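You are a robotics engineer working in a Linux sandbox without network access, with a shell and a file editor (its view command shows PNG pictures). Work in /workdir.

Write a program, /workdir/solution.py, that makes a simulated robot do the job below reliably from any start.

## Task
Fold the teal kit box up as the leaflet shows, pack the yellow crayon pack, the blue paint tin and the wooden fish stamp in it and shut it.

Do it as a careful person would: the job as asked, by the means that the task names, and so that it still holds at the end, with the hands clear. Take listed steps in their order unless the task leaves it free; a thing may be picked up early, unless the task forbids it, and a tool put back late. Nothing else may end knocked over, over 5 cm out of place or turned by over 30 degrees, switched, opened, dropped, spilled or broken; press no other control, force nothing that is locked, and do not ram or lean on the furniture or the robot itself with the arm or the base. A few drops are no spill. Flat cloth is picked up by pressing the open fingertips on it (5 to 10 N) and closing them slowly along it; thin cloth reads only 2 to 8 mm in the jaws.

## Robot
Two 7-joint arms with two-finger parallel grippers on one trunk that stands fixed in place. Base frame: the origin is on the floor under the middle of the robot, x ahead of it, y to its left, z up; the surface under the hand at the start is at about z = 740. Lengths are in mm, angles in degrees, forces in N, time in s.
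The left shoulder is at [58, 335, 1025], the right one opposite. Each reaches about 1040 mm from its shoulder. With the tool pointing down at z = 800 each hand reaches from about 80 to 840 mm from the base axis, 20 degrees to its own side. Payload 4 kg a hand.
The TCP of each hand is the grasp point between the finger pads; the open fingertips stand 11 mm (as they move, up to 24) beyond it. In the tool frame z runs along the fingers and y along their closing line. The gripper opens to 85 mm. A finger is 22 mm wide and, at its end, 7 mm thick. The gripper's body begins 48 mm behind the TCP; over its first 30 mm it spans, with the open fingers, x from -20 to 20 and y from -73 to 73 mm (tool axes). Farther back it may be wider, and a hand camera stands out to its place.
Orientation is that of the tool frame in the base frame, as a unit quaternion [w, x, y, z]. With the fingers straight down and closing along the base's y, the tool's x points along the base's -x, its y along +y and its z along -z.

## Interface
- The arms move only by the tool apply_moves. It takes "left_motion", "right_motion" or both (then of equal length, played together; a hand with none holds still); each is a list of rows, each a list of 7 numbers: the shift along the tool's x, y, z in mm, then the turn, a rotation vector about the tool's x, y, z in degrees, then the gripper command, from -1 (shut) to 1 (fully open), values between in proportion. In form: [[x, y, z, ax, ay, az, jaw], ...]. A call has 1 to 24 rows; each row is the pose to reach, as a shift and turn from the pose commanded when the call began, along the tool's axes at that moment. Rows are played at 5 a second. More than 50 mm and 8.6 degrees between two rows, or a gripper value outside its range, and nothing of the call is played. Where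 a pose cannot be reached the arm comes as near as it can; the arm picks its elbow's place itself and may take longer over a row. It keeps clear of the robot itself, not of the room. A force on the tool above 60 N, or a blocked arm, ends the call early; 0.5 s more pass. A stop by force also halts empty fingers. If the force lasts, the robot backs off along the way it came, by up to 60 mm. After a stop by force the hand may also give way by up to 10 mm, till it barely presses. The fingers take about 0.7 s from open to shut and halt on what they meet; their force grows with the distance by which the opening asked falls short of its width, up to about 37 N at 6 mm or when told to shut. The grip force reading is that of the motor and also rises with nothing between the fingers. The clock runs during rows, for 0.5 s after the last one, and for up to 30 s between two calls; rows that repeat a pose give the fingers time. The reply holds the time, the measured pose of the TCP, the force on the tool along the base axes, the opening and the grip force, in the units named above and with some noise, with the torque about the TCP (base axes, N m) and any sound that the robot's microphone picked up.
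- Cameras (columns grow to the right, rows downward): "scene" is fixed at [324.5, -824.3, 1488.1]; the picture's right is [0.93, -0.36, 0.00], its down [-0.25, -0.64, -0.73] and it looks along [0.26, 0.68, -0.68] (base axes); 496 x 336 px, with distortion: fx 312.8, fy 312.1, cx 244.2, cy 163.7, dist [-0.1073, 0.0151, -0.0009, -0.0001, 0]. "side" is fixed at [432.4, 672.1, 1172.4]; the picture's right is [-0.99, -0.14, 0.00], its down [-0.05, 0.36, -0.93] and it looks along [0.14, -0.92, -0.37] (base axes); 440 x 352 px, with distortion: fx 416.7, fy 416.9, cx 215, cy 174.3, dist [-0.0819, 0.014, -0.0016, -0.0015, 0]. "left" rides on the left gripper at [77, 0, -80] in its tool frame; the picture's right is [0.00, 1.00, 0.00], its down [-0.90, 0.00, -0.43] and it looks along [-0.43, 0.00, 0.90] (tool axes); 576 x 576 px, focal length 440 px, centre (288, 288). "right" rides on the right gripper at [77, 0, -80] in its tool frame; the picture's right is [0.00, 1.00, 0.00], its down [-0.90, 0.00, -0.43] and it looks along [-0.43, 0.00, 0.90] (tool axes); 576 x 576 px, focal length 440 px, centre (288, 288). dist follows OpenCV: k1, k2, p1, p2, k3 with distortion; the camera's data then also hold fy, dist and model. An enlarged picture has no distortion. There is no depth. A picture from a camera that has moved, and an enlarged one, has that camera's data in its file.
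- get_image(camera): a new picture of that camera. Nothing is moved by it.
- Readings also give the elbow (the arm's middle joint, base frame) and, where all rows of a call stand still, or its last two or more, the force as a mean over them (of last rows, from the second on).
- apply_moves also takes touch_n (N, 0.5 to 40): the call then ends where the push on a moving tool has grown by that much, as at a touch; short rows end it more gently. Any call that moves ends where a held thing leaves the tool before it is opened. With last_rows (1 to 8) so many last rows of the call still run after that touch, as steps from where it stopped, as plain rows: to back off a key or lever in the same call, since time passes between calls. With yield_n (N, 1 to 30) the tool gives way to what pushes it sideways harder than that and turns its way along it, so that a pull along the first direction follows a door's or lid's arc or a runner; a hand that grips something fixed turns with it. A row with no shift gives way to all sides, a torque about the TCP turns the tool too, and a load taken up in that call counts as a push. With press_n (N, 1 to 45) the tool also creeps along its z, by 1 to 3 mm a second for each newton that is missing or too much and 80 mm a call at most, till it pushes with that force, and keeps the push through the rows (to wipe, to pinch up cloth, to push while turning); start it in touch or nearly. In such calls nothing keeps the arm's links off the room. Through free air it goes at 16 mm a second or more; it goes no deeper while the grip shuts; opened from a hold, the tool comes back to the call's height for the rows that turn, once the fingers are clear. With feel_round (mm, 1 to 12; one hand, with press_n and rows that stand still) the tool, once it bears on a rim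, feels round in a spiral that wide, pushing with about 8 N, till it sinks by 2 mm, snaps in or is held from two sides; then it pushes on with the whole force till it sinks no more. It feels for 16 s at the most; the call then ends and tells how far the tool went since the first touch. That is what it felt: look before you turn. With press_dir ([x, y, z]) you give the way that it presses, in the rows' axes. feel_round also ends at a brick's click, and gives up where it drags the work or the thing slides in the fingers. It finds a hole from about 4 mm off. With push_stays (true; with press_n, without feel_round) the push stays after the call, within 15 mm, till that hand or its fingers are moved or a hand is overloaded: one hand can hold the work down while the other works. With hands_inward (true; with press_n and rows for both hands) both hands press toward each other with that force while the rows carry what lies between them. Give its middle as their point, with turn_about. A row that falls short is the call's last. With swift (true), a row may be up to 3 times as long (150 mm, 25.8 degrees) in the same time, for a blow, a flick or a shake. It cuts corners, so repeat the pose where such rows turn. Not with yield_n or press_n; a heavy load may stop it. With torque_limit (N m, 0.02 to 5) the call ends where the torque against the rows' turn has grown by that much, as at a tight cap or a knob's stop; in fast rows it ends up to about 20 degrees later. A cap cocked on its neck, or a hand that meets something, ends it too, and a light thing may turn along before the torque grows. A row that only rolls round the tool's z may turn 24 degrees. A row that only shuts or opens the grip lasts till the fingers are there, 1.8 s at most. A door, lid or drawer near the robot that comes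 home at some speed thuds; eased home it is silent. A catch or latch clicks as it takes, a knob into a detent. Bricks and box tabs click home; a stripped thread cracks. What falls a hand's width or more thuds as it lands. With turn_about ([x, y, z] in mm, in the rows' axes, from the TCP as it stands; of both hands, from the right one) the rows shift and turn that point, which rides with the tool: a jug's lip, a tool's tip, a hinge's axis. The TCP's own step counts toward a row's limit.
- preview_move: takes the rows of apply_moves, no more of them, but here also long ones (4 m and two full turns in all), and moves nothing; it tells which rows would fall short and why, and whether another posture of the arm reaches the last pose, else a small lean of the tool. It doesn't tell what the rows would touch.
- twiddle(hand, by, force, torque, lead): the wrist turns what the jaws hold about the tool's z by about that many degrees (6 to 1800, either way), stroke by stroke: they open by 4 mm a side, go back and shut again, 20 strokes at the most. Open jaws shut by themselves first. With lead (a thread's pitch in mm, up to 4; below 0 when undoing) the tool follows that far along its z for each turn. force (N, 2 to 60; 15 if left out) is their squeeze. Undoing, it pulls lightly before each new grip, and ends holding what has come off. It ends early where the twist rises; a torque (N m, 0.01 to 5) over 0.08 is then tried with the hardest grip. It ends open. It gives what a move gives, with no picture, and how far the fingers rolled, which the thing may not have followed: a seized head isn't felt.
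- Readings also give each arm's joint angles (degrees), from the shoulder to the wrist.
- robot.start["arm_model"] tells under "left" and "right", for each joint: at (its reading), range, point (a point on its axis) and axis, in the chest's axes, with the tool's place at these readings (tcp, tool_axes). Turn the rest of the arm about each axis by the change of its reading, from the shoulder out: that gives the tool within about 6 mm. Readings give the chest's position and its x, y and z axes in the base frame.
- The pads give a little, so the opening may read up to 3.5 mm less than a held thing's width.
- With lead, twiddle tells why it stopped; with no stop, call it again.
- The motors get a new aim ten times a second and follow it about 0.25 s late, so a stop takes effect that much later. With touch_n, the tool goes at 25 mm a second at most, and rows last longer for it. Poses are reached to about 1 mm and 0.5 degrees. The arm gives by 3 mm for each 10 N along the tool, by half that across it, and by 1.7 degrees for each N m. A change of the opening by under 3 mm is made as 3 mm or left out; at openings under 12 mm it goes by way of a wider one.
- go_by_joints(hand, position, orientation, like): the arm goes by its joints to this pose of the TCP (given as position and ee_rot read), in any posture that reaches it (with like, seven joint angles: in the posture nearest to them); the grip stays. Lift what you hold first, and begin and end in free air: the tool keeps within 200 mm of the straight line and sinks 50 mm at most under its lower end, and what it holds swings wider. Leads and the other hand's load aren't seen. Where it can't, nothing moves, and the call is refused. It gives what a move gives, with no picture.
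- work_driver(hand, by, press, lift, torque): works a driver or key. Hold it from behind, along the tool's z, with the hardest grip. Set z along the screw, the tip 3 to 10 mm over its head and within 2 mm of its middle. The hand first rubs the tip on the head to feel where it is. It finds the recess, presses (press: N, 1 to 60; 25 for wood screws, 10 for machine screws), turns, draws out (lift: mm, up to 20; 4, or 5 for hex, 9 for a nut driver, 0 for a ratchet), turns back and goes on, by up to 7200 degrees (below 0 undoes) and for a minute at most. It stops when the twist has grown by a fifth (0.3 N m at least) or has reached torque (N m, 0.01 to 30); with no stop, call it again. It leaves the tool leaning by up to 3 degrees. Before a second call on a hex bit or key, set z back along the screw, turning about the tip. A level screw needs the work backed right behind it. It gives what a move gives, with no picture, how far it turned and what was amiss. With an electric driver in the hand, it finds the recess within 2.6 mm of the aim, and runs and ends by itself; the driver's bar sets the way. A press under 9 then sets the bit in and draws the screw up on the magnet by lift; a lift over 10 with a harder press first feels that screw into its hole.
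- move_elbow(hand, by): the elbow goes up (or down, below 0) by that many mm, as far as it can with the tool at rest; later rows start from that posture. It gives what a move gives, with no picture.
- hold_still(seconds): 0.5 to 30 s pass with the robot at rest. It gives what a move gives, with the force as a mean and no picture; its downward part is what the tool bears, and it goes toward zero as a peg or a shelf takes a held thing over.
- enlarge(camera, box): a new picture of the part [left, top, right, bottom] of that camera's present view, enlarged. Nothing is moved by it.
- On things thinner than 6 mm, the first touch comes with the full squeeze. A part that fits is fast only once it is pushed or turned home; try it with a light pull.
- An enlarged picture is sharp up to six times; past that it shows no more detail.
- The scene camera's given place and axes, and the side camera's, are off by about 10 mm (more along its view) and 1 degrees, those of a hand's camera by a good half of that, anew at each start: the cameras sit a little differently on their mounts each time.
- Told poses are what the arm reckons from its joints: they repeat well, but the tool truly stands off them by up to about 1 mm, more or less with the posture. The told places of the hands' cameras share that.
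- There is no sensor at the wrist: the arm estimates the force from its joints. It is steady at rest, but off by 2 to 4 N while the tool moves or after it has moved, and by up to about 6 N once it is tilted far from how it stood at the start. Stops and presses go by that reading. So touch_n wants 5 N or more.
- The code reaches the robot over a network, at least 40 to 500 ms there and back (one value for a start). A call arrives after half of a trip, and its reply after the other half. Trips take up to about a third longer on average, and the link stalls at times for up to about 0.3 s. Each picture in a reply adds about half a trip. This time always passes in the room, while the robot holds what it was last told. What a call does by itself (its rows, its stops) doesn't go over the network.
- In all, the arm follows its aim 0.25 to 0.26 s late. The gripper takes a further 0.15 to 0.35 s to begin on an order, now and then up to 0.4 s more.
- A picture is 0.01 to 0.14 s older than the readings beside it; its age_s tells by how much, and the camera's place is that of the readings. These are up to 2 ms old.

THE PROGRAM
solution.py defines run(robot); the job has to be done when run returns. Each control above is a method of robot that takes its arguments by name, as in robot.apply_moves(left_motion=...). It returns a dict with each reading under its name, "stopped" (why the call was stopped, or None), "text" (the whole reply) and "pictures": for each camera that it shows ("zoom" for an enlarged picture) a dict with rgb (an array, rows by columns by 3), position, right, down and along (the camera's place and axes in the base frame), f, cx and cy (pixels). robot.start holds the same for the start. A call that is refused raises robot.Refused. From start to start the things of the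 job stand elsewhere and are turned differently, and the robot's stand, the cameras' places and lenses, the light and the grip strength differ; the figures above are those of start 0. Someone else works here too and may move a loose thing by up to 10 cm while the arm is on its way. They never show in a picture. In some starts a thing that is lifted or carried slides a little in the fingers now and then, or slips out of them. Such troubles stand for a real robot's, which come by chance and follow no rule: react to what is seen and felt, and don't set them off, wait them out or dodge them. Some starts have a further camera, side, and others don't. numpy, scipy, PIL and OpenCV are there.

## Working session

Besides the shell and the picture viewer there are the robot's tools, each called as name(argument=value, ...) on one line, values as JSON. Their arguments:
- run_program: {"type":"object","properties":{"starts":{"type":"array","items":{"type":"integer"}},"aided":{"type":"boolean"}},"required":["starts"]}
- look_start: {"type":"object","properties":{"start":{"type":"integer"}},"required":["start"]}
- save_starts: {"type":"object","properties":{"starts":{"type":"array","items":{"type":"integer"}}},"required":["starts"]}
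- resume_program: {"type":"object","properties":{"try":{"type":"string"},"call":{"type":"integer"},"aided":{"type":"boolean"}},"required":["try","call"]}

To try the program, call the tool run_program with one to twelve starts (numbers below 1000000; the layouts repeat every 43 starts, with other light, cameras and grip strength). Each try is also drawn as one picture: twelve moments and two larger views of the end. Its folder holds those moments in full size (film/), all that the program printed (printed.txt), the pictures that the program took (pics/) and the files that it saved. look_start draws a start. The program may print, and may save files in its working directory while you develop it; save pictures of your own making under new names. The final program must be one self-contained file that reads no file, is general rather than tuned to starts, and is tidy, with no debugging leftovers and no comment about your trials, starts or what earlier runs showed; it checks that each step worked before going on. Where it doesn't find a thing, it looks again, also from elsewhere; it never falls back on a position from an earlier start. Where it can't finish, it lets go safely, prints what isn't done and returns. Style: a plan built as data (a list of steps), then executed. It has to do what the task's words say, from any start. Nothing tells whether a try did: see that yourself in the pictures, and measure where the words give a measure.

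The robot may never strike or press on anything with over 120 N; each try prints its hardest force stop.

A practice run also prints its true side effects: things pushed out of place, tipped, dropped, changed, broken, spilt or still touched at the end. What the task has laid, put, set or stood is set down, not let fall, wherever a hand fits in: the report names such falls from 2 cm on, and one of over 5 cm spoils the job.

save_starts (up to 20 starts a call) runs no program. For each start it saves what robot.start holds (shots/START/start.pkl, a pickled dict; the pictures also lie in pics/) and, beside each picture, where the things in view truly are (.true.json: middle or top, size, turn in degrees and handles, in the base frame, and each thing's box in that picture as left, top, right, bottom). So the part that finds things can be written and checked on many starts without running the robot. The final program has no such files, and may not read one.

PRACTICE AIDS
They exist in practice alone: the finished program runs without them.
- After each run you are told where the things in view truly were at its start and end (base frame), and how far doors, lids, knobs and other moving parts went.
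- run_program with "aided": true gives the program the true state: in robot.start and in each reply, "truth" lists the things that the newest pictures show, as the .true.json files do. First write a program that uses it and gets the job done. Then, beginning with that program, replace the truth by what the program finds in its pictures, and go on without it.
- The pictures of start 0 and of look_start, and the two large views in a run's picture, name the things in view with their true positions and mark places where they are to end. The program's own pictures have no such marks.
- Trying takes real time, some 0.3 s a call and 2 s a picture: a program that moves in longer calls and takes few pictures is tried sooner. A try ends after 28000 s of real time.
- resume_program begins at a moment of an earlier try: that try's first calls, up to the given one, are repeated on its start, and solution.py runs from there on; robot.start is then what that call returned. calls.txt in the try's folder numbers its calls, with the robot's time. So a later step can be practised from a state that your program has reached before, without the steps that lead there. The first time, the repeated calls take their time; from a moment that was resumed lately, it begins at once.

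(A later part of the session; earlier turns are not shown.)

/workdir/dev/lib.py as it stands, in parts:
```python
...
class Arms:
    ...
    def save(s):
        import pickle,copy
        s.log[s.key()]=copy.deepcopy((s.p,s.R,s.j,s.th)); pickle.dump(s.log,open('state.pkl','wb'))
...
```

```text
truly, parts that move: teal kit box right side turns from 90 (shut) to 0 (open) degrees: 0 at the start, 0 to 157.9 on the way, 90 at the end; teal kit box right front ear turns from 90 (shut) to 0 (open) degrees: -0 at the start, -68.5 to 161.6 on the way, 89.6 at the end; teal kit box right back ear turns from 90 (shut) to 0 (open) degrees: 0 at the start, -68.5 to 160.3 on the way, 92.3 at the end; teal kit box front wall turns from 90 (shut) to 0 (open) degrees: -0 at the start, -0 to 90.6 on the way, 89.5 at the end; teal kit box wall top turns from 90 (shut) to 0 (open) degrees: -0 at the start, -0 to 97.9 on the way, 81.9 at the end; teal kit box back wall turns from 90 (shut) to 0 (open) degrees: -0 at the start, -0.2 to 90.5 on the way, 87.8 at the end; teal kit box inner wall turns from 90 (shut) to 0 (open) degrees: -0 at the start, -0.4 to 105.9 on the way, 97.3 at the end; teal kit box left side turns from 90 (shut) to 0 (open) degrees: 0 at the start, 0 to 149.8 on the way, 89.6 at the end
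The box is folded, packed and shut.

start 8625: the program ran to its end; ended at 854 s after 358 calls; force stops 0; side effects: none; picture: runs/081_start8625/film.png
truly, at the start (base frame, mm): teal kit box middle [529.0, -185.0, 741.0], turned 168.0 degrees; yellow crayon pack middle [656.0, 183.0, 757.0], turned -86.0 degrees; teal kit box inside top [529.0, -187.0, 743.0], turned 168.0 degrees; blue paint tin middle [571.0, 178.0, 757.0], turned -86.0 degrees; wooden fish stamp middle [488.0, 173.0, 758.0], turned -86.0 degrees; goods board middle [571.0, 178.0, 744.0], turned -86.0 degrees; teal kit box right side middle [414.0, -160.0, 741.0], turned to -0.0 degrees (shut 90.0, open 0.0); teal kit box right back ear middle [388.0, -280.0, 741.0], turned to 0.0 degrees (shut 90.0, open 0.0); teal kit box back wall middle [503.0, -306.0, 741.0], turned to -0.0 degrees (shut 90.0, open 0.0); teal kit box right front ear middle [439.0, -41.0, 741.0], turned to -0.0 degrees (shut 90.0, open 0.0); teal kit box front wall middle [555.0, -64.0, 741.0], turned to -0.0 degrees (shut 90.0, open 0.0); teal kit box right lid wing middle [373.0, -402.0, 741.0], turned to 0.0 degrees (shut 90.0, open 0.0); teal kit box wall top middle [561.0, -35.0, 741.0], turned to -0.0 degrees (shut 90.0, open 0.0); teal kit box lid middle [479.0, -421.0, 741.0], turned to -0.0 degrees (shut 90.0, open 0.0); teal kit box left side middle [645.0, -210.0, 741.0], turned to -0.0 degrees (shut 90.0, open 0.0); teal kit box inner wall middle [567.0, -6.0, 741.0], turned to 0.0 degrees (shut 90.0, open 0.0)
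truly, at the end (base frame, mm): teal kit box middle [524.0, -92.0, 741.0], turned -179.0 degrees; yellow crayon pack middle [496.0, -69.0, 752.0], turned -179.0 degrees; teal kit box inside top [524.0, -94.0, 743.0], turned -179.0 degrees; blue paint tin middle [528.0, -144.0, 752.0], turned 180.0 degrees; wooden fish stamp middle [577.0, -67.0, 753.0], turned -89.0 degrees; teal kit box wall top middle [522.0, 1.0, 795.0], turned to 79.8 degrees (shut 90.0, open 0.0); teal kit box lid middle [524.0, -99.0, 794.0], turned to 92.5 degrees (shut 90.0, open 0.0); teal kit box lid flap middle [522.0, -7.0, 771.0], turned to 87.3 degrees (shut 90.0, open 0.0); teal kit box inner wall middle [522.0, -3.0, 770.0], turned to 99.3 degrees (shut 90.0, open 0.0); teal kit box front wall middle [522.0, 4.0, 768.0], turned to 89.6 degrees (shut 90.0, open 0.0); goods board middle [571.0, 177.0, 744.0], turned -86.0 degrees; teal kit box left front ear middle [584.0, 2.0, 768.0], turned to 89.6 degrees (shut 90.0, open 0.0); teal kit box right front ear middle [460.0, 0.0, 768.0], turned to 89.6 degrees (shut 90.0, open 0.0); teal kit box left lid wing middle [610.0, -94.0, 773.0], turned to 93.0 degrees (shut 90.0, open 0.0); teal kit box right lid wing middle [437.0, -98.0, 773.0], turned to 89.6 degrees (shut 90.0, open 0.0); teal kit box left side middle [615.0, -90.0, 768.0], turned to 89.5 degrees (shut 90.0, open 0.0)
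truly, parts that move: teal kit box right side turns from 90 (shut) to 0 (open) degrees: -0 at the start, -0 to 159 on the way, 90.5 at the end; teal kit box right back ear turns from 90 (shut) to 0 (open) degrees: 0 at the start, -71.8 to 162.1 on the way, 93.1 at the end; teal kit box back wall turns from 90 (shut) to 0 (open) degrees: -0 at the start, -0.2 to 90.5 on the way, 89.5 at the end; teal kit box right front ear turns from 90 (shut) to 0 (open) degrees: -0 at the start, -71.9 to 160.6 on the way, 89.6 at the end; teal kit box front wall turns from 90 (shut) to 0 (open) degrees: -0 at the start, -0 to 90.6 on the way, 89.6 at the end; teal kit box right lid wing turns from 90 (shut) to 0 (open) degrees: 0 at the start, 0 to 161.7 on the way, 89.6 at the end; teal kit box wall top turns from 90 (shut) to 0 (open) degrees: -0 at the start, -0 to 97.9 on the way, 79.8 at the end; teal kit box lid turns from 90 (shut) to 0 (open) degrees: -0 at the start, -9.4 to 92.5 on the way, 92.5 at the end
The box is folded, packed and shut.

start 8626: the program ran to its end; ended at 978 s after 408 calls; force stops 0; side effects: none; picture: runs/081_start8626/film.png
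truly, at the start (base frame, mm): teal kit box middle [570.0, -91.0, 741.0], turned -176.0 degrees; yellow crayon pack middle [620.0, 196.0, 757.0], turned -98.0 degrees; teal kit box inside top [570.0, -93.0, 743.0], turned -176.0 degrees; blue paint tin middle [536.0, 208.0, 757.0], turned -98.0 degrees; wooden fish stamp middle [454.0, 219.0, 758.0], turned -98.0 degrees; goods board middle [536.0, 208.0, 744.0], turned -98.0 degrees; teal kit box inner wall middle [557.0, 91.0, 741.0], turned to -0.0 degrees (shut 90.0, open 0.0); teal kit box wall top middle [559.0, 61.0, 741.0], turned to -0.0 degrees (shut 90.0, open 0.0); teal kit box right front ear middle [444.0, 23.0, 741.0], turned to -0.0 degrees (shut 90.0, open 0.0); teal kit box front wall middle [561.0, 32.0, 741.0], turned to -0.0 degrees (shut 90.0, open 0.0); teal kit box right side middle [452.0, -99.0, 741.0], turned to 0.0 degrees (shut 90.0, open 0.0); teal kit box right back ear middle [460.0, -222.0, 741.0], turned to 0.0 degrees (shut 90.0, open 0.0); teal kit box left front ear middle [679.0, 39.0, 741.0], turned to -0.0 degrees (shut 90.0, open 0.0); teal kit box back wall middle [578.0, -214.0, 741.0], turned to -0.0 degrees (shut 90.0, open 0.0); teal kit box left side middle [687.0, -84.0, 741.0], turned to 0.0 degrees (shut 90.0, open 0.0); teal kit box right lid wing middle [478.0, -343.0, 741.0], turned to 0.0 degrees (shut 90.0, open 0.0)
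truly, at the end (base frame, mm): teal kit box middle [503.0, -108.0, 741.0], turned -178.0 degrees; yellow crayon pack middle [474.0, -84.0, 752.0], turned -179.0 degrees; teal kit box inside top [503.0, -110.0, 743.0], turned -178.0 degrees; blue paint tin middle [506.0, -158.0, 752.0], turned -179.0 degrees; wooden fish stamp middle [554.0, -82.0, 753.0], turned -87.0 degrees; teal kit box wall top middle [500.0, -15.0, 795.0], turned to 80.5 degrees (shut 90.0, open 0.0); teal kit box lid middle [503.0, -114.0, 791.0], turned to 92.6 degrees (shut 90.0, open 0.0); teal kit box inner wall middle [500.0, -19.0, 770.0], turned to 98.6 degrees (shut 90.0, open 0.0); goods board middle [536.0, 207.0, 744.0], turned -98.0 degrees; teal kit box front wall middle [500.0, -11.0, 768.0], turned to 89.5 degrees (shut 90.0, open 0.0); teal kit box lid flap middle [500.0, -22.0, 766.0], turned to 87.5 degrees (shut 90.0, open 0.0); teal kit box left front ear middle [563.0, -13.0, 768.0], turned to 89.6 degrees (shut 90.0, open 0.0); teal kit box right front ear middle [438.0, -17.0, 768.0], turned to 89.6 degrees (shut 90.0, open 0.0); teal kit box left lid wing middle [589.0, -108.0, 770.0], turned to 92.7 degrees (shut 90.0, open 0.0); teal kit box right lid wing middle [416.0, -114.0, 770.0], turned to 89.7 degrees (shut 90.0, open 0.0); teal kit box left side middle [595.0, -105.0, 768.0], turned to 89.5 degrees (shut 90.0, open 0.0)
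truly, parts that move: teal kit box inner wall turns from 90 (shut) to 0 (open) degrees: -0 at the start, -0 to 109.4 on the way, 98.6 at the end; teal kit box wall top turns from 90 (shut) to 0 (open) degrees: -0 at the start, -0 to 97.9 on the way, 80.5 at the end; teal kit box right front ear turns from 90 (shut) to 0 (open) degrees: -0 at the start, -68.3 to 161.3 on the way, 89.6 at the end; teal kit box front wall turns from 90 (shut) to 0 (open) degrees: -0 at the start, -0 to 90.6 on the way, 89.5 at the end; teal kit box right side turns from 90 (shut) to 0 (open) degrees: 0 at the start, 0 to 157.9 on the way, 89.7 at the end; teal kit box right back ear turns from 90 (shut) to 0 (open) degrees: 0 at the start, -68.2 to 161 on the way, 92.3 at the end; teal kit box left front ear turns from 90 (shut) to 0 (open) degrees: -0 at the start, -42.6 to 158.4 on the way, 89.6 at the end; teal kit box back wall turns from 90 (shut) to 0 (open) degrees: -0 at the start, -0.1 to 90.5 on the way, 90.1 at the end
The box is folded, packed and shut.

start 8630: the program ran to its end; ended at 879 s after 355 calls; force stops 0; side effects: none; picture: runs/081_start8630/film.png
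truly, at the start (base frame, mm): teal kit box middle [555.0, -51.0, 741.0], turned 171.0 degrees; yellow crayon pack middle [640.0, 259.0, 757.0], turned -90.0 degrees; teal kit box inside top [555.0, -53.0, 743.0], turned 171.0 degrees; blue paint tin middle [555.0, 259.0, 757.0], turned -90.0 degrees; wooden fish stamp middle [472.0, 258.0, 758.0], turned -90.0 degrees; goods board middle [555.0, 259.0, 744.0], turned -90.0 degrees; teal kit box right side middle [439.0, -32.0, 741.0], turned to 0.0 degrees (shut 90.0, open 0.0); teal kit box right back ear middle [419.0, -153.0, 741.0], turned to 0.0 degrees (shut 90.0, open 0.0); teal kit box back wall middle [535.0, -173.0, 741.0], turned to -0.0 degrees (shut 90.0, open 0.0); teal kit box right front ear middle [459.0, 89.0, 741.0], turned to -0.0 degrees (shut 90.0, open 0.0); teal kit box front wall middle [575.0, 70.0, 741.0], turned to -0.0 degrees (shut 90.0, open 0.0); teal kit box wall top middle [580.0, 100.0, 741.0], turned to -0.0 degrees (shut 90.0, open 0.0); teal kit box left side middle [672.0, -71.0, 741.0], turned to 0.0 degrees (shut 90.0, open 0.0); teal kit box right lid wing middle [409.0, -275.0, 741.0], turned to 0.0 degrees (shut 90.0, open 0.0); teal kit box inner wall middle [585.0, 129.0, 741.0], turned to -0.0 degrees (shut 90.0, open 0.0); teal kit box lid middle [516.0, -290.0, 741.0], turned to 0.0 degrees (shut 90.0, open 0.0)
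truly, at the end (base frame, mm): teal kit box middle [523.0, -106.0, 741.0], turned -180.0 degrees; yellow crayon pack middle [496.0, -82.0, 752.0], turned 179.0 degrees; teal kit box inside top [523.0, -108.0, 743.0], turned -180.0 degrees; blue paint tin middle [525.0, -157.0, 752.0], turned 179.0 degrees; wooden fish stamp middle [577.0, -82.0, 753.0], turned -90.0 degrees; teal kit box wall top middle [523.0, -13.0, 795.0], turned to 80.9 degrees (shut 90.0, open 0.0); teal kit box lid middle [523.0, -113.0, 794.0], turned to 92.6 degrees (shut 90.0, open 0.0); teal kit box lid flap middle [523.0, -21.0, 771.0], turned to 87.2 degrees (shut 90.0, open 0.0); teal kit box inner wall middle [523.0, -17.0, 769.0], turned to 98.3 degrees (shut 90.0, open 0.0); teal kit box front wall middle [523.0, -10.0, 768.0], turned to 89.5 degrees (shut 90.0, open 0.0); teal kit box right front ear middle [461.0, -13.0, 768.0], turned to 89.6 degrees (shut 90.0, open 0.0); teal kit box left front ear middle [585.0, -13.0, 768.0], turned to 89.6 degrees (shut 90.0, open 0.0); goods board middle [555.0, 259.0, 744.0], turned -90.0 degrees; teal kit box right lid wing middle [436.0, -110.0, 773.0], turned to 89.0 degrees (shut 90.0, open 0.0); teal kit box left lid wing middle [609.0, -110.0, 773.0], turned to 93.2 degrees (shut 90.0, open 0.0); teal kit box right side middle [431.0, -107.0, 768.0], turned to 89.7 degrees (shut 90.0, open 0.0)
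truly, parts that move: teal kit box right side turns from 90 (shut) to 0 (open) degrees: 0 at the start, 0 to 158.1 on the way, 89.7 at the end; teal kit box right back ear turns from 90 (shut) to 0 (open) degrees: 0 at the start, -68.8 to 162.7 on the way, 93.3 at the end; teal kit box back wall turns from 90 (shut) to 0 (open) degrees: -0 at the start, -0.1 to 90.5 on the way, 88 at the end; teal kit box right front ear turns from 90 (shut) to 0 (open) degrees: -0 at the start, -68.8 to 161.7 on the way, 89.6 at the end; teal kit box front wall turns from 90 (shut) to 0 (open) degrees: -0 at the start, -0 to 90.6 on the way, 89.5 at the end; teal kit box wall top turns from 90 (shut) to 0 (open) degrees: -0 at the start, -0 to 97.9 on the way, 80.9 at the end; teal kit box left side turns from 90 (shut) to 0 (open) degrees: 0 at the start, 0 to 154.3 on the way, 89.6 at the end; teal kit box right lid wing turns from 90 (shut) to 0 (open) degrees: 0 at the start, -0.1 to 161.6 on the way, 89 at the end
The box is folded, packed and shut.

start 8640: the program ran to its end; ended at 904 s after 355 calls; force stops 0; side effects: none; picture: runs/081_start8640/film.png
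truly, at the start (base frame, mm): teal kit box middle [524.0, -39.0, 741.0], turned -175.0 degrees; yellow crayon pack middle [647.0, 269.0, 757.0], turned -89.0 degrees; teal kit box inside top [524.0, -41.0, 743.0], turned -175.0 degrees; blue paint tin middle [562.0, 267.0, 757.0], turned -89.0 degrees; wooden fish stamp middle [479.0, 265.0, 758.0], turned -89.0 degrees; teal kit box back wall middle [535.0, -162.0, 741.0], turned to -0.0 degrees (shut 90.0, open 0.0); teal kit box right back ear middle [417.0, -172.0, 741.0], turned to 0.0 degrees (shut 90.0, open 0.0); teal kit box lid middle [546.0, -279.0, 741.0], turned to 0.0 degrees (shut 90.0, open 0.0); teal kit box left back ear middle [653.0, -150.0, 741.0], turned to 0.0 degrees (shut 90.0, open 0.0); goods board middle [562.0, 267.0, 744.0], turned -89.0 degrees; teal kit box right side middle [406.0, -49.0, 741.0], turned to -0.0 degrees (shut 90.0, open 0.0); teal kit box right lid wing middle [439.0, -292.0, 741.0], turned to 0.0 degrees (shut 90.0, open 0.0); teal kit box left side middle [642.0, -28.0, 741.0], turned to 0.0 degrees (shut 90.0, open 0.0); teal kit box left lid wing middle [653.0, -273.0, 741.0], turned to 0.0 degrees (shut 90.0, open 0.0); teal kit box inner wall middle [507.0, 143.0, 741.0], turned to -0.0 degrees (shut 90.0, open 0.0); teal kit box lid flap middle [556.0, -392.0, 741.0], turned to 0.0 degrees (shut 90.0, open 0.0)
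truly, at the end (base frame, mm): teal kit box middle [525.0, -103.0, 741.0], turned -180.0 degrees; yellow crayon pack middle [500.0, -79.0, 752.0], turned -180.0 degrees; teal kit box inside top [525.0, -105.0, 743.0], turned -180.0 degrees; blue paint tin middle [530.0, -154.0, 752.0], turned 179.0 degrees; wooden fish stamp middle [581.0, -79.0, 753.0], turned -89.0 degrees; teal kit box wall top middle [525.0, -10.0, 795.0], turned to 80.9 degrees (shut 90.0, open 0.0); teal kit box lid middle [525.0, -110.0, 793.0], turned to 92.9 degrees (shut 90.0, open 0.0); teal kit box lid flap middle [525.0, -18.0, 770.0], turned to 87.0 degrees (shut 90.0, open 0.0); teal kit box inner wall middle [525.0, -13.0, 769.0], turned to 98.2 degrees (shut 90.0, open 0.0); teal kit box front wall middle [525.0, -6.0, 768.0], turned to 89.5 degrees (shut 90.0, open 0.0); teal kit box right front ear middle [463.0, -10.0, 768.0], turned to 89.6 degrees (shut 90.0, open 0.0); teal kit box left front ear middle [587.0, -9.0, 768.0], turned to 89.6 degrees (shut 90.0, open 0.0); teal kit box right lid wing middle [438.0, -107.0, 772.0], turned to 89.8 degrees (shut 90.0, open 0.0); teal kit box left lid wing middle [611.0, -106.0, 772.0], turned to 92.8 degrees (shut 90.0, open 0.0); goods board middle [562.0, 266.0, 744.0], turned -88.0 degrees; teal kit box right side middle [434.0, -104.0, 768.0], turned to 90.1 degrees (shut 90.0, open 0.0)
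truly, parts that move: teal kit box back wall turns from 90 (shut) to 0 (open) degrees: -0 at the start, -0.1 to 90.5 on the way, 88.6 at the end; teal kit box right back ear turns from 90 (shut) to 0 (open) degrees: 0 at the start, -69.5 to 160.2 on the way, 92.8 at the end; teal kit box lid turns from 90 (shut) to 0 (open) degrees: 0 at the start, -2.3 to 92.9 on the way, 92.9 at the end; teal kit box left back ear turns from 90 (shut) to 0 (open) degrees: 0 at the start, -56.1 to 158.1 on the way, 90.5 at the end; teal kit box right side turns from 90 (shut) to 0 (open) degrees: -0 at the start, -0 to 158.3 on the way, 90.1 at the end; teal kit box right lid wing turns from 90 (shut) to 0 (open) degrees: 0 at the start, 0 to 161.9 on the way, 89.8 at the end; teal kit box left side turns from 90 (shut) to 0 (open) degrees: 0 at the start, 0 to 154.4 on the way, 89.6 at the end; teal kit box left lid wing turns from 90 (shut) to 0 (open) degrees: 0 at the start, 0 to 161.1 on the way, 92.8 at the end
The box is folded, packed and shut.

start 8606: the program ran to its end; ended at 894 s after 368 calls; force stops 0; side effects: none; picture: runs/081_start8606/film.png
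truly, at the start (base frame, mm): teal kit box middle [652.0, -202.0, 741.0], turned 162.0 degrees; yellow crayon pack middle [690.0, 144.0, 757.0], turned -74.0 degrees; teal kit box inside top [651.0, -204.0, 743.0], turned 162.0 degrees; blue paint tin middle [608.0, 120.0, 757.0], turned -74.0 degrees; wooden fish stamp middle [529.0, 96.0, 758.0], turned -74.0 degrees; teal kit box right back ear middle [502.0, -283.0, 741.0], turned to 0.0 degrees (shut 90.0, open 0.0); teal kit box right side middle [539.0, -166.0, 741.0], turned to 0.0 degrees (shut 90.0, open 0.0); teal kit box right lid wing middle [474.0, -403.0, 741.0], turned to 0.0 degrees (shut 90.0, open 0.0); teal kit box back wall middle [614.0, -320.0, 741.0], turned to -0.0 degrees (shut 90.0, open 0.0); goods board middle [608.0, 120.0, 744.0], turned -74.0 degrees; teal kit box lid middle [578.0, -432.0, 741.0], turned to 0.0 degrees (shut 90.0, open 0.0); teal kit box right front ear middle [577.0, -50.0, 741.0], turned to -0.0 degrees (shut 90.0, open 0.0); teal kit box left back ear middle [727.0, -355.0, 741.0], turned to 0.0 degrees (shut 90.0, open 0.0); teal kit box front wall middle [689.0, -85.0, 741.0], turned to -0.0 degrees (shut 90.0, open 0.0); teal kit box lid flap middle [544.0, -540.0, 741.0], turned to 0.0 degrees (shut 90.0, open 0.0); teal kit box left side middle [764.0, -238.0, 741.0], turned to 0.0 degrees (shut 90.0, open 0.0)
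truly, at the end (base frame, mm): teal kit box middle [571.0, -108.0, 741.0], turned -180.0 degrees; yellow crayon pack middle [543.0, -84.0, 752.0], turned 179.0 degrees; teal kit box inside top [571.0, -110.0, 743.0], turned -180.0 degrees; blue paint tin middle [573.0, -159.0, 752.0], turned 179.0 degrees; wooden fish stamp middle [622.0, -85.0, 753.0], turned -89.0 degrees; teal kit box wall top middle [571.0, -15.0, 795.0], turned to 81.5 degrees (shut 90.0, open 0.0); teal kit box lid middle [571.0, -116.0, 794.0], turned to 92.6 degrees (shut 90.0, open 0.0); teal kit box lid flap middle [571.0, -23.0, 771.0], turned to 87.2 degrees (shut 90.0, open 0.0); teal kit box inner wall middle [571.0, -19.0, 769.0], turned to 97.7 degrees (shut 90.0, open 0.0); teal kit box front wall middle [571.0, -12.0, 768.0], turned to 89.5 degrees (shut 90.0, open 0.0); teal kit box left front ear middle [633.0, -15.0, 768.0], turned to 89.6 degrees (shut 90.0, open 0.0); teal kit box right front ear middle [508.0, -15.0, 768.0], turned to 89.6 degrees (shut 90.0, open 0.0); goods board middle [608.0, 120.0, 744.0], turned -74.0 degrees; teal kit box left lid wing middle [657.0, -112.0, 773.0], turned to 92.1 degrees (shut 90.0, open 0.0); teal kit box right lid wing middle [484.0, -112.0, 773.0], turned to 89.7 degrees (shut 90.0, open 0.0); teal kit box left side middle [663.0, -108.0, 768.0], turned to 89.5 degrees (shut 90.0, open 0.0)
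truly, parts that move: teal kit box right back ear turns from 90 (shut) to 0 (open) degrees: 0 at the start, -61.9 to 161.2 on the way, 92.2 at the end; teal kit box right side turns from 90 (shut) to 0 (open) degrees: 0 at the start, 0 to 156 on the way, 89.6 at the end; teal kit box right lid wing turns from 90 (shut) to 0 (open) degrees: 0 at the start, 0 to 160.6 on the way, 89.7 at the end; teal kit box back wall turns from 90 (shut) to 0 (open) degrees: -0 at the start, -0.1 to 90.5 on the way, 88.9 at the end; teal kit box lid turns from 90 (shut) to 0 (open) degrees: 0 at the start, -3 to 92.6 on the way, 92.6 at the end; teal kit box right front ear turns from 90 (shut) to 0 (open) degrees: -0 at the start, -62 to 159.6 on the way, 89.6 at the end; teal kit box left back ear turns from 90 (shut) to 0 (open) degrees: 0 at the start, -42.4 to 159.8 on the way, 91.5 at the end; teal kit box front wall turns from 90 (shut) to 0 (open) degrees: -0 at the start, -0 to 90.6 on the way, 89.5 at the end
The box is folded, packed and shut.

start 8613: the program ran to its end; ended at 1023 s after 358 calls; force stops 0; side effects: none; picture: runs/081_start8613/film.png
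truly, at the start (base frame, mm): teal kit box middle [559.0, -250.0, 741.0], turned -167.0 degrees; yellow crayon pack middle [622.0, 90.0, 757.0], turned -73.0 degrees; teal kit box inside top [560.0, -252.0, 743.0], turned -167.0 degrees; blue paint tin middle [540.0, 65.0, 757.0], turned -73.0 degrees; wooden fish stamp middle [461.0, 41.0, 758.0], turned -73.0 degrees; teal kit box right back ear middle [471.0, -396.0, 741.0], turned to 0.0 degrees (shut 90.0, open 0.0); teal kit box back wall middle [586.0, -371.0, 741.0], turned to -0.0 degrees (shut 90.0, open 0.0); teal kit box right side middle [444.0, -276.0, 741.0], turned to 0.0 degrees (shut 90.0, open 0.0); teal kit box right lid wing middle [508.0, -513.0, 741.0], turned to 0.0 degrees (shut 90.0, open 0.0); teal kit box lid middle [612.0, -486.0, 741.0], turned to 0.0 degrees (shut 90.0, open 0.0); teal kit box left back ear middle [701.0, -344.0, 741.0], turned to 0.0 degrees (shut 90.0, open 0.0); teal kit box left side middle [675.0, -224.0, 741.0], turned to 0.0 degrees (shut 90.0, open 0.0); goods board middle [541.0, 65.0, 744.0], turned -73.0 degrees; teal kit box right front ear middle [417.0, -156.0, 741.0], turned to -0.0 degrees (shut 90.0, open 0.0); teal kit box front wall middle [532.0, -130.0, 741.0], turned to -0.0 degrees (shut 90.0, open 0.0); teal kit box left lid wing middle [718.0, -465.0, 741.0], turned to 0.0 degrees (shut 90.0, open 0.0)
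truly, at the end (base frame, mm): teal kit box middle [496.0, -163.0, 741.0], turned -180.0 degrees; yellow crayon pack middle [468.0, -140.0, 752.0], turned -180.0 degrees; teal kit box inside top [496.0, -165.0, 743.0], turned -180.0 degrees; blue paint tin middle [498.0, -215.0, 752.0], turned 180.0 degrees; wooden fish stamp middle [550.0, -141.0, 753.0], turned -91.0 degrees; teal kit box wall top middle [495.0, -70.0, 795.0], turned to 80.5 degrees (shut 90.0, open 0.0); teal kit box lid middle [496.0, -170.0, 794.0], turned to 92.2 degrees (shut 90.0, open 0.0); teal kit box lid flap middle [495.0, -78.0, 772.0], turned to 87.6 degrees (shut 90.0, open 0.0); teal kit box inner wall middle [495.0, -73.0, 770.0], turned to 98.6 degrees (shut 90.0, open 0.0); teal kit box front wall middle [495.0, -66.0, 768.0], turned to 89.5 degrees (shut 90.0, open 0.0); teal kit box left front ear middle [557.0, -69.0, 768.0], turned to 89.6 degrees (shut 90.0, open 0.0); teal kit box right front ear middle [433.0, -70.0, 768.0], turned to 89.6 degrees (shut 90.0, open 0.0); teal kit box left lid wing middle [581.0, -166.0, 773.0], turned to 94.5 degrees (shut 90.0, open 0.0); goods board middle [541.0, 65.0, 744.0], turned -73.0 degrees; teal kit box right lid wing middle [409.0, -167.0, 773.0], turned to 89.6 degrees (shut 90.0, open 0.0); teal kit box left side middle [587.0, -162.0, 768.0], turned to 89.6 degrees (shut 90.0, open 0.0)
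truly, parts that move: teal kit box right back ear turns from 90 (shut) to 0 (open) degrees: 0 at the start, -63.2 to 162.6 on the way, 94.2 at the end; teal kit box back wall turns from 90 (shut) to 0 (open) degrees: -0 at the start, -0.1 to 90.5 on the way, 88.5 at the end; teal kit box right side turns from 90 (shut) to 0 (open) degrees: 0 at the start, 0 to 156.4 on the way, 89.6 at the end; teal kit box right lid wing turns from 90 (shut) to 0 (open) degrees: 0 at the start, 0 to 160.1 on the way, 89.6 at the end; teal kit box lid turns from 90 (shut) to 0 (open) degrees: 0 at the start, -0.9 to 92.2 on the way, 92.2 at the end; teal kit box left back ear turns from 90 (shut) to 0 (open) degrees: 0 at the start, -66.3 to 160.3 on the way, 92.7 at the end; teal kit box left side turns from 90 (shut) to 0 (open) degrees: 0 at the start, 0 to 157.4 on the way, 89.6 at the end; teal kit box right front ear turns from 90 (shut) to 0 (open) degrees: -0 at the start, -63.3 to 160.7 on the way, 89.6 at the end
The box is folded, packed and shut.

start 8638: the program ran to its end; ended at 915 s after 380 calls; force stops 0; side effects: none; picture: runs/081_start8638/film.png
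truly, at the start (base frame, mm): teal kit box middle [492.0, -102.0, 741.0], turned -164.0 degrees; yellow crayon pack middle [598.0, 218.0, 757.0], turned -99.0 degrees; teal kit box inside top [493.0, -103.0, 743.0], turned -164.0 degrees; blue paint tin middle [514.0, 231.0, 757.0], turned -99.0 degrees; wooden fish stamp middle [432.0, 243.0, 758.0], turned -99.0 degrees; goods board middle [514.0, 231.0, 744.0], turned -99.0 degrees; teal kit box right side middle [379.0, -135.0, 741.0], turned to 0.0 degrees (shut 90.0, open 0.0); teal kit box right back ear middle [413.0, -252.0, 741.0], turned to 0.0 degrees (shut 90.0, open 0.0); teal kit box back wall middle [527.0, -220.0, 741.0], turned to -0.0 degrees (shut 90.0, open 0.0); teal kit box right front ear middle [345.0, -17.0, 741.0], turned to -0.0 degrees (shut 90.0, open 0.0); teal kit box front wall middle [458.0, 17.0, 741.0], turned to -0.0 degrees (shut 90.0, open 0.0); teal kit box left side middle [606.0, -68.0, 741.0], turned to 0.0 degrees (shut 90.0, open 0.0); teal kit box wall top middle [449.0, 45.0, 741.0], turned to -0.0 degrees (shut 90.0, open 0.0); teal kit box inner wall middle [441.0, 74.0, 741.0], turned to 0.0 degrees (shut 90.0, open 0.0); teal kit box left back ear middle [640.0, -186.0, 741.0], turned to 0.0 degrees (shut 90.0, open 0.0); teal kit box left front ear middle [571.0, 49.0, 741.0], turned to -0.0 degrees (shut 90.0, open 0.0)
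truly, at the end (base frame, mm): teal kit box middle [498.0, -106.0, 741.0], turned -179.0 degrees; yellow crayon pack middle [471.0, -83.0, 752.0], turned -179.0 degrees; teal kit box inside top [498.0, -108.0, 743.0], turned -179.0 degrees; blue paint tin middle [503.0, -158.0, 752.0], turned -179.0 degrees; wooden fish stamp middle [555.0, -81.0, 753.0], turned -88.0 degrees; teal kit box wall top middle [496.0, -12.0, 795.0], turned to 82.2 degrees (shut 90.0, open 0.0); teal kit box lid middle [498.0, -113.0, 794.0], turned to 92.6 degrees (shut 90.0, open 0.0); teal kit box lid flap middle [496.0, -21.0, 771.0], turned to 87.2 degrees (shut 90.0, open 0.0); goods board middle [514.0, 231.0, 744.0], turned -99.0 degrees; teal kit box inner wall middle [496.0, -16.0, 769.0], turned to 97.0 degrees (shut 90.0, open 0.0); teal kit box front wall middle [496.0, -9.0, 768.0], turned to 89.5 degrees (shut 90.0, open 0.0); teal kit box left front ear middle [559.0, -11.0, 768.0], turned to 89.6 degrees (shut 90.0, open 0.0); teal kit box right front ear middle [434.0, -14.0, 768.0], turned to 89.6 degrees (shut 90.0, open 0.0); teal kit box left lid wing middle [584.0, -108.0, 773.0], turned to 93.1 degrees (shut 90.0, open 0.0); teal kit box right lid wing middle [411.0, -111.0, 773.0], turned to 89.3 degrees (shut 90.0, open 0.0); teal kit box left side middle [590.0, -104.0, 768.0], turned to 89.5 degrees (shut 90.0, open 0.0)
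truly, parts that move: teal kit box right side turns from 90 (shut) to 0 (open) degrees: 0 at the start, 0 to 158.5 on the way, 90.2 at the end; teal kit box right back ear turns from 90 (shut) to 0 (open) degrees: 0 at the start, -70.1 to 160.9 on the way, 92.4 at the end; teal kit box back wall turns from 90 (shut) to 0 (open) degrees: -0 at the start, -0.1 to 90.5 on the way, 88.8 at the end; teal kit box right front ear turns from 90 (shut) to 0 (open) degrees: -0 at the start, -70.1 to 161.6 on the way, 89.6 at the end; teal kit box front wall turns from 90 (shut) to 0 (open) degrees: -0 at the start, -0 to 90.6 on the way, 89.5 at the end; teal kit box left side turns from 90 (shut) to 0 (open) degrees: 0 at the start, 0 to 152.4 on the way, 89.5 at the end; teal kit box wall top turns from 90 (shut) to 0 (open) degrees: -0 at the start, -0 to 97.7 on the way, 82.2 at the end; teal kit box inner wall turns from 90 (shut) to 0 (open) degrees: 0 at the start, 0 to 109.8 on the way, 97 at the end
The box is folded, packed and shut.

start 8642: the program ran to its end; ended at 900 s after 355 calls; force stops 0; side effects: none; picture: runs/081_start8642/film.png
truly, at the start (base frame, mm): teal kit box middle [536.0, -144.0, 741.0], turned -173.0 degrees; yellow crayon pack middle [666.0, 189.0, 757.0], turned -87.0 degrees; teal kit box inside top [536.0, -146.0, 743.0], turned -173.0 degrees; blue paint tin middle [581.0, 184.0, 757.0], turned -87.0 degrees; wooden fish stamp middle [498.0, 179.0, 758.0], turned -87.0 degrees; goods board middle [581.0, 184.0, 744.0], turned -87.0 degrees; teal kit box right side middle [418.0, -158.0, 741.0], turned to 0.0 degrees (shut 90.0, open 0.0); teal kit box inner wall middle [515.0, 37.0, 741.0], turned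 to -0.0 degrees (shut 90.0, open 0.0); teal kit box right back ear middle [432.0, -279.0, 741.0], turned to 0.0 degrees (shut 90.0, open 0.0); teal kit box wall top middle [518.0, 8.0, 741.0], turned to -0.0 degrees (shut 90.0, open 0.0); teal kit box right front ear middle [405.0, -36.0, 741.0], turned to -0.0 degrees (shut 90.0, open 0.0); teal kit box back wall middle [550.0, -267.0, 741.0], turned to -0.0 degrees (shut 90.0, open 0.0); teal kit box front wall middle [522.0, -22.0, 741.0], turned to -0.0 degrees (shut 90.0, open 0.0); teal kit box left front ear middle [639.0, -9.0, 741.0], turned to -0.0 degrees (shut 90.0, open 0.0); teal kit box left side middle [653.0, -131.0, 741.0], turned to 0.0 degrees (shut 90.0, open 0.0); teal kit box right lid wing middle [456.0, -400.0, 741.0], turned to 0.0 degrees (shut 90.0, open 0.0)
truly, at the end (base frame, mm): teal kit box middle [498.0, -99.0, 741.0], turned -179.0 degrees; yellow crayon pack middle [470.0, -74.0, 752.0], turned -180.0 degrees; teal kit box inside top [498.0, -101.0, 743.0], turned -179.0 degrees; blue paint tin middle [501.0, -150.0, 752.0], turned -180.0 degrees; wooden fish stamp middle [551.0, -75.0, 753.0], turned -89.0 degrees; teal kit box wall top middle [496.0, -6.0, 795.0], turned to 82.5 degrees (shut 90.0, open 0.0); teal kit box lid middle [498.0, -106.0, 793.0], turned to 93.2 degrees (shut 90.0, open 0.0); teal kit box lid flap middle [497.0, -14.0, 769.0], turned to 86.6 degrees (shut 90.0, open 0.0); teal kit box inner wall middle [496.0, -10.0, 769.0], turned to 96.7 degrees (shut 90.0, open 0.0); teal kit box front wall middle [496.0, -3.0, 768.0], turned to 89.5 degrees (shut 90.0, open 0.0); teal kit box left front ear middle [559.0, -5.0, 768.0], turned to 89.6 degrees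 (shut 90.0, open 0.0); teal kit box right front ear middle [435.0, -7.0, 768.0], turned to 89.6 degrees (shut 90.0, open 0.0); teal kit box left lid wing middle [583.0, -102.0, 772.0], turned to 93.0 degrees (shut 90.0, open 0.0); teal kit box right lid wing middle [410.0, -104.0, 772.0], turned to 89.6 degrees (shut 90.0, open 0.0); teal kit box right side middle [406.0, -100.0, 768.0], turned to 90.5 degrees (shut 90.0, open 0.0); teal kit box left side middle [589.0, -98.0, 768.0], turned to 89.6 degrees (shut 90.0, open 0.0)
truly, parts that move: teal kit box right side turns from 90 (shut) to 0 (open) degrees: 0 at the start, 0 to 158.5 on the way, 90.5 at the end; teal kit box inner wall turns from 90 (shut) to 0 (open) degrees: -0 at the start, -0 to 108.4 on the way, 96.7 at the end; teal kit box right back ear turns from 90 (shut) to 0 (open) degrees: 0 at the start, -70.3 to 161.2 on the way, 92.5 at the end; teal kit box wall top turns from 90 (shut) to 0 (open) degrees: -0 at the start, -0 to 97.7 on the way, 82.5 at the end; teal kit box right front ear turns from 90 (shut) to 0 (open) degrees: -0 at the start, -70.3 to 160.5 on the way, 89.6 at the end; teal kit box back wall turns from 90 (shut) to 0 (open) degrees: -0 at the start, -0.1 to 90.5 on the way, 88.4 at the end; teal kit box front wall turns from 90 (shut) to 0 (open) degrees: -0 at the start, -0 to 90.6 on the way, 89.5 at the end; teal kit box left front ear turns from 90 (shut) to 0 (open) degrees: -0 at the start, -56.6 to 160.8 on the way, 89.6 at the end
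The box is folded, packed and shut.

start 8608: the program ran to its end; ended at 860 s after 355 calls; force stops 0; side effects: none; picture: runs/081_start8608/film.png
truly, at the start (base frame, mm): teal kit box middle [614.0, -76.0, 741.0], turned 172.0 degrees; yellow crayon pack middle [653.0, 292.0, 757.0], turned -66.0 degrees; teal kit box inside top [613.0, -77.0, 743.0], turned 172.0 degrees; blue paint tin middle [575.0, 258.0, 757.0], turned -66.0 degrees; wooden fish stamp middle [500.0, 224.0, 758.0], turned -66.0 degrees; goods board middle [575.0, 258.0, 744.0], turned -66.0 degrees; teal kit box right back ear middle [480.0, -182.0, 741.0], turned to 0.0 degrees (shut 90.0, open 0.0); teal kit box right side middle [496.0, -60.0, 741.0], turned to 0.0 degrees (shut 90.0, open 0.0); teal kit box right lid wing middle [474.0, -304.0, 741.0], turned to 0.0 degrees (shut 90.0, open 0.0); teal kit box back wall middle [597.0, -198.0, 741.0], turned to -0.0 degrees (shut 90.0, open 0.0); teal kit box right front ear middle [513.0, 61.0, 741.0], turned to -0.0 degrees (shut 90.0, open 0.0); teal kit box lid middle [582.0, -315.0, 741.0], turned to 0.0 degrees (shut 90.0, open 0.0); teal kit box inner wall middle [638.0, 105.0, 741.0], turned to -0.0 degrees (shut 90.0, open 0.0); teal kit box front wall middle [630.0, 47.0, 741.0], turned to -0.0 degrees (shut 90.0, open 0.0); teal kit box wall top middle [634.0, 76.0, 741.0], turned to -0.0 degrees (shut 90.0, open 0.0); teal kit box left back ear middle [714.0, -213.0, 741.0], turned to 0.0 degrees (shut 90.0, open 0.0)
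truly, at the end (base frame, mm): teal kit box middle [523.0, -110.0, 741.0], turned 179.0 degrees; yellow crayon pack middle [497.0, -87.0, 752.0], turned 179.0 degrees; teal kit box inside top [523.0, -111.0, 743.0], turned 179.0 degrees; blue paint tin middle [524.0, -163.0, 752.0], turned 178.0 degrees; wooden fish stamp middle [577.0, -89.0, 753.0], turned -91.0 degrees; teal kit box wall top middle [524.0, -16.0, 795.0], turned to 79.3 degrees (shut 90.0, open 0.0); teal kit box lid middle [522.0, -117.0, 793.0], turned to 93.5 degrees (shut 90.0, open 0.0); teal kit box inner wall middle [524.0, -20.0, 770.0], turned to 99.8 degrees (shut 90.0, open 0.0); teal kit box lid flap middle [524.0, -24.0, 769.0], turned to 86.4 degrees (shut 90.0, open 0.0); teal kit box front wall middle [524.0, -13.0, 768.0], turned to 89.6 degrees (shut 90.0, open 0.0); teal kit box right front ear middle [461.0, -15.0, 768.0], turned to 89.6 degrees (shut 90.0, open 0.0); teal kit box left front ear middle [586.0, -17.0, 768.0], turned to 89.6 degrees (shut 90.0, open 0.0); teal kit box right lid wing middle [435.0, -112.0, 772.0], turned to 89.2 degrees (shut 90.0, open 0.0); teal kit box left lid wing middle [609.0, -115.0, 772.0], turned to 91.8 degrees (shut 90.0, open 0.0); goods board middle [575.0, 258.0, 744.0], turned -66.0 degrees; teal kit box right side middle [431.0, -108.0, 768.0], turned to 89.7 degrees (shut 90.0, open 0.0)
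truly, parts that move: teal kit box right back ear turns from 90 (shut) to 0 (open) degrees: 0 at the start, -68.2 to 159.8 on the way, 91.7 at the end; teal kit box right side turns from 90 (shut) to 0 (open) degrees: 0 at the start, 0 to 157.9 on the way, 89.7 at the end; teal kit box right lid wing turns from 90 (shut) to 0 (open) degrees: 0 at the start, -0.1 to 160.8 on the way, 89.2 at the end; teal kit box back wall turns from 90 (shut) to 0 (open) degrees: -0 at the start, -0.1 to 90.5 on the way, 87.4 at the end; teal kit box right front ear turns from 90 (shut) to 0 (open) degrees: -0 at the start, -68.2 to 161.9 on the way, 89.6 at the end; teal kit box lid turns from 90 (shut) to 0 (open) degrees: 0 at the start, -7.1 to 93.5 on the way, 93.5 at the end; teal kit box inner wall turns from 90 (shut) to 0 (open) degrees: -0 at the start, -0 to 101.8 on the way, 99.8 at the end; teal kit box front wall turns from 90 (shut) to 0 (open) degrees: -0 at the start, -0.1 to 90.7 on the way, 89.6 at the end
The box is folded, packed and shut.
```

```bash
cd /workdir; python3 - <<'E'
import glob
from PIL import Image, ImageDraw
fs=sorted(glob.glob('runs/080_start*/film.png'))+sorted(glob.glob('runs/081_start*/film.png'))
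W=Image.new('RGB',(6*260,4*260))
for i,f in enumerate(fs):
    im=Image.open(f).convert('RGB').crop((760,600,1160,1000)).resize((260,260))
    ImageDraw.Draw(im).text((4,246),f.split('/')[1],fill=(255,255,255))
    W.paste(im,(i%6*260,i//6*260))
W.save('dev/ends_080_081.png'); print(len(fs))
E
for d in runs/081_start8626 runs/081_start8630; do echo $d; cut -c1-60 $d/calls.txt | grep -n "hold_still" | awk '{printf "%s | ", $0} END {print ""}' | cut -c1-1800; done
```

```text
24
runs/081_start8626
33:33 65.7 s hold_still | 74:74 152.6 s hold_still | 92:92 194.0 s hold_still | 97:97 211.2 s hold_still | 116:116 251.8 s hold_still | 121:121 267.6 s hold_still | 196:196 417.7 s hold_still | 208:208 448.3 s hold_still | 220:220 481.0 s hold_still | 249:249 541.9 s hold_still | 279:279 601.7 s hold_still | 303:303 654.3 s hold_still | 399:399 897.1 s hold_still | 400:400 927.7 s hold_still | 401:401 958.3 s hold_still | 404:404 973.2 s hold_still | 
runs/081_start8630
32:32 77.9 s hold_still | 77:77 168.7 s hold_still | 96:96 209.4 s hold_still | 101:101 225.4 s hold_still | 120:120 264.6 s hold_still | 125:125 281.0 s hold_still | 203:203 440.0 s hold_still | 215:215 471.9 s hold_still | 226:226 501.2 s hold_still | 250:250 553.2 s hold_still | 346:346 797.9 s hold_still | 347:347 828.5 s hold_still | 348:348 859.1 s hold_still | 351:351 873.9 s hold_still | 
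```

View /workdir/runs/081_start8626/film.png

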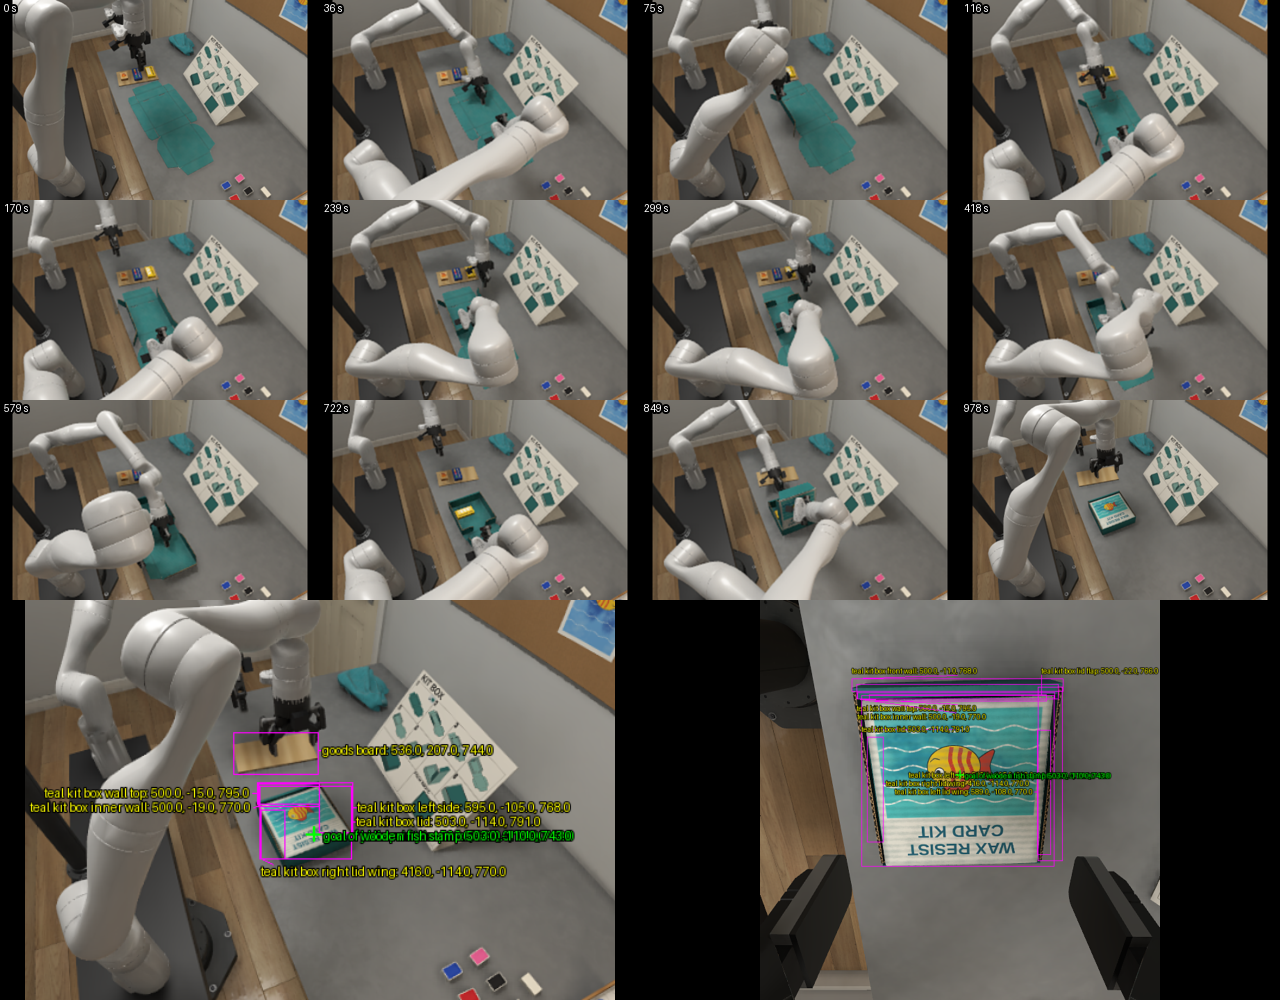

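View /workdir/dev/ends_080_081.png

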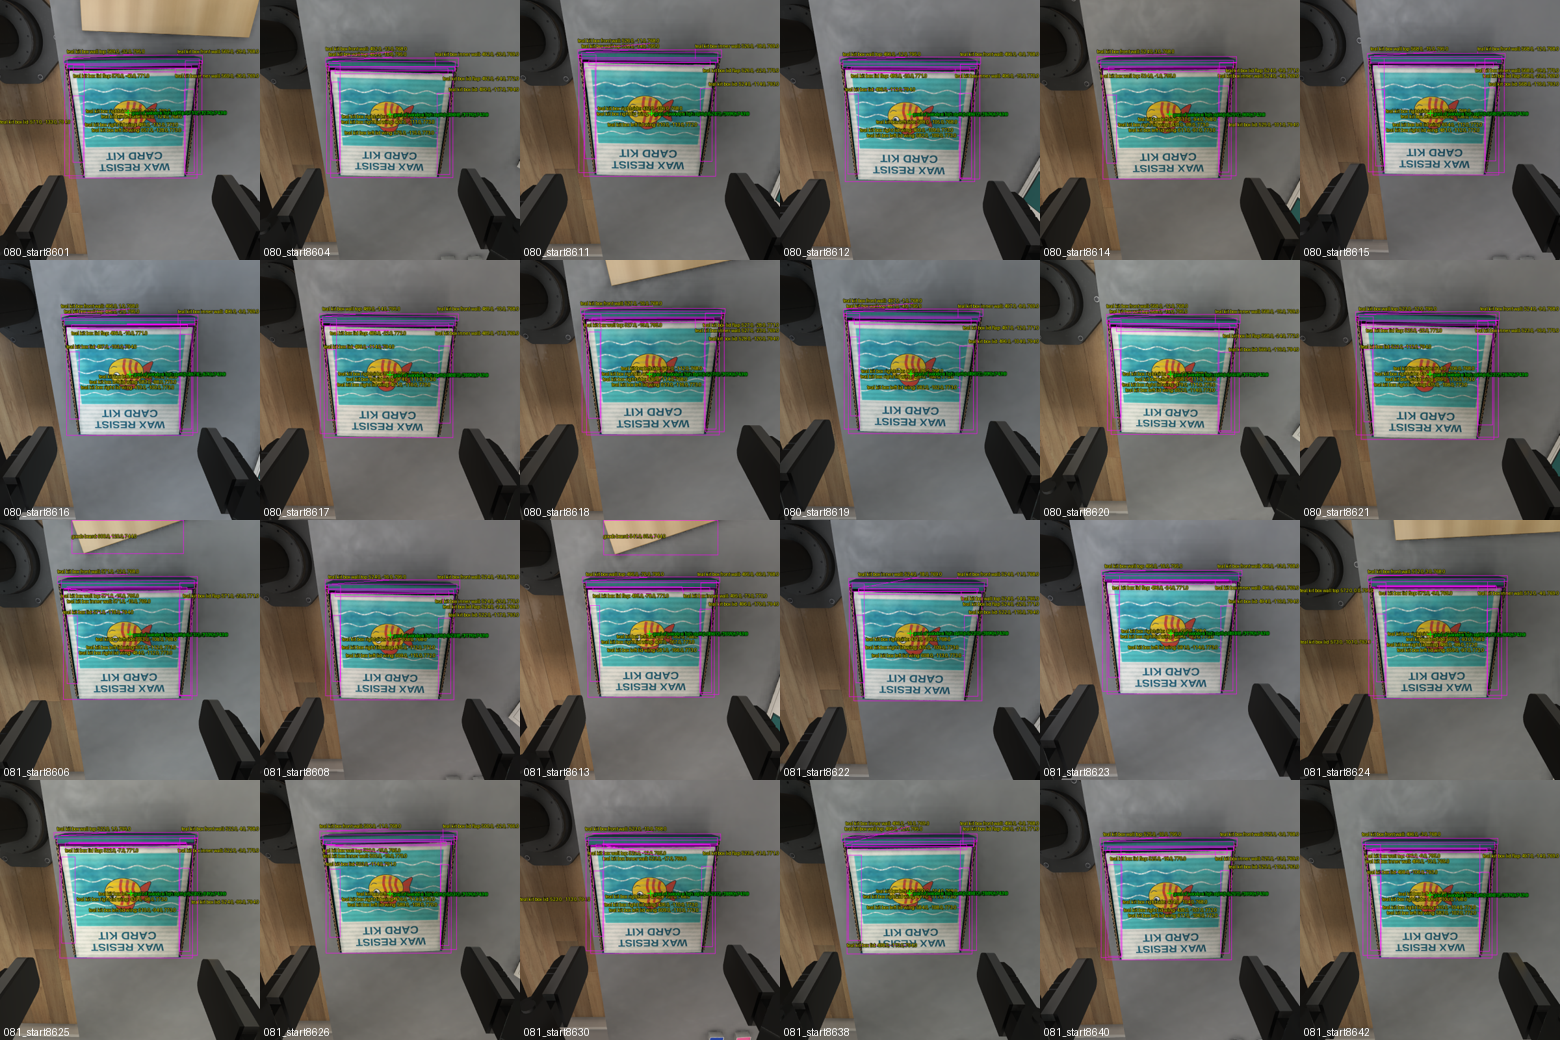

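```bash
cd /workdir; md5sum solution.py runs/081_start8608/solution.py runs/080_start8601/solution.py; grep -n -i "open(\|truth\|pickle\|imwrite\|\.save\|STOP\b\|debug\|trial" solution.py; grep -n "print(" solution.py; cat runs/08[01]_start*/printed.txt | grep -v "^The box is folded" | cut -c1-150; python3 -m pyflakes solution.py 2>&1 | head
```

```text
b450dd5af578cb6559007251f8020c3f  solution.py
b450dd5af578cb6559007251f8020c3f  runs/081_start8608/solution.py
b450dd5af578cb6559007251f8020c3f  runs/080_start8601/solution.py
1150:    stop, pusher = fingertip(lean(50)), fingertip(lean(-45, -25), y=5, back=0.8)
1151:    job.descend(LEFT, stop, vec(0, 118, 30))
1152:    job.trace(LEFT, stop, [vec(0, 105, 30)], 5)
1161:    job.trace(LEFT, stop, [vec(0, 120, 40), vec(0, 120, 110)])
1220:            print(f"{step.title}: {trouble}")
1225:            print(f"{step.title}, checking: {trouble}")
1234:            print("Not done: " + "; ".join(rest.title for rest in PLAN[index:]) + ".")
1236:    print("The box is folded, packed and shut.")
fold the near side up: the move was stopped: stopped in row 10 (left hand): the force on the tool passed its limit at 60 N (the readings are from afte
pack the paint tin: the move was stopped: stopped in row 4 (left hand): the held thing left the tool; the commanded pose is now the measured one
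pack the fish stamp: the fingers did not shut on its sides
pack the fish stamp: the move was stopped: stopped in row 5 (left hand): the held thing left the tool; the commanded pose is now the measured one
pack the paint tin: the move was stopped: stopped in row 11 (left hand): the held thing left the tool; the commanded pose is now the measured one
pack the fish stamp: the move was stopped: stopped in row 1 (left hand): the held thing left the tool; the commanded pose is now the measured one
python3.13: No module named pyflakes
```

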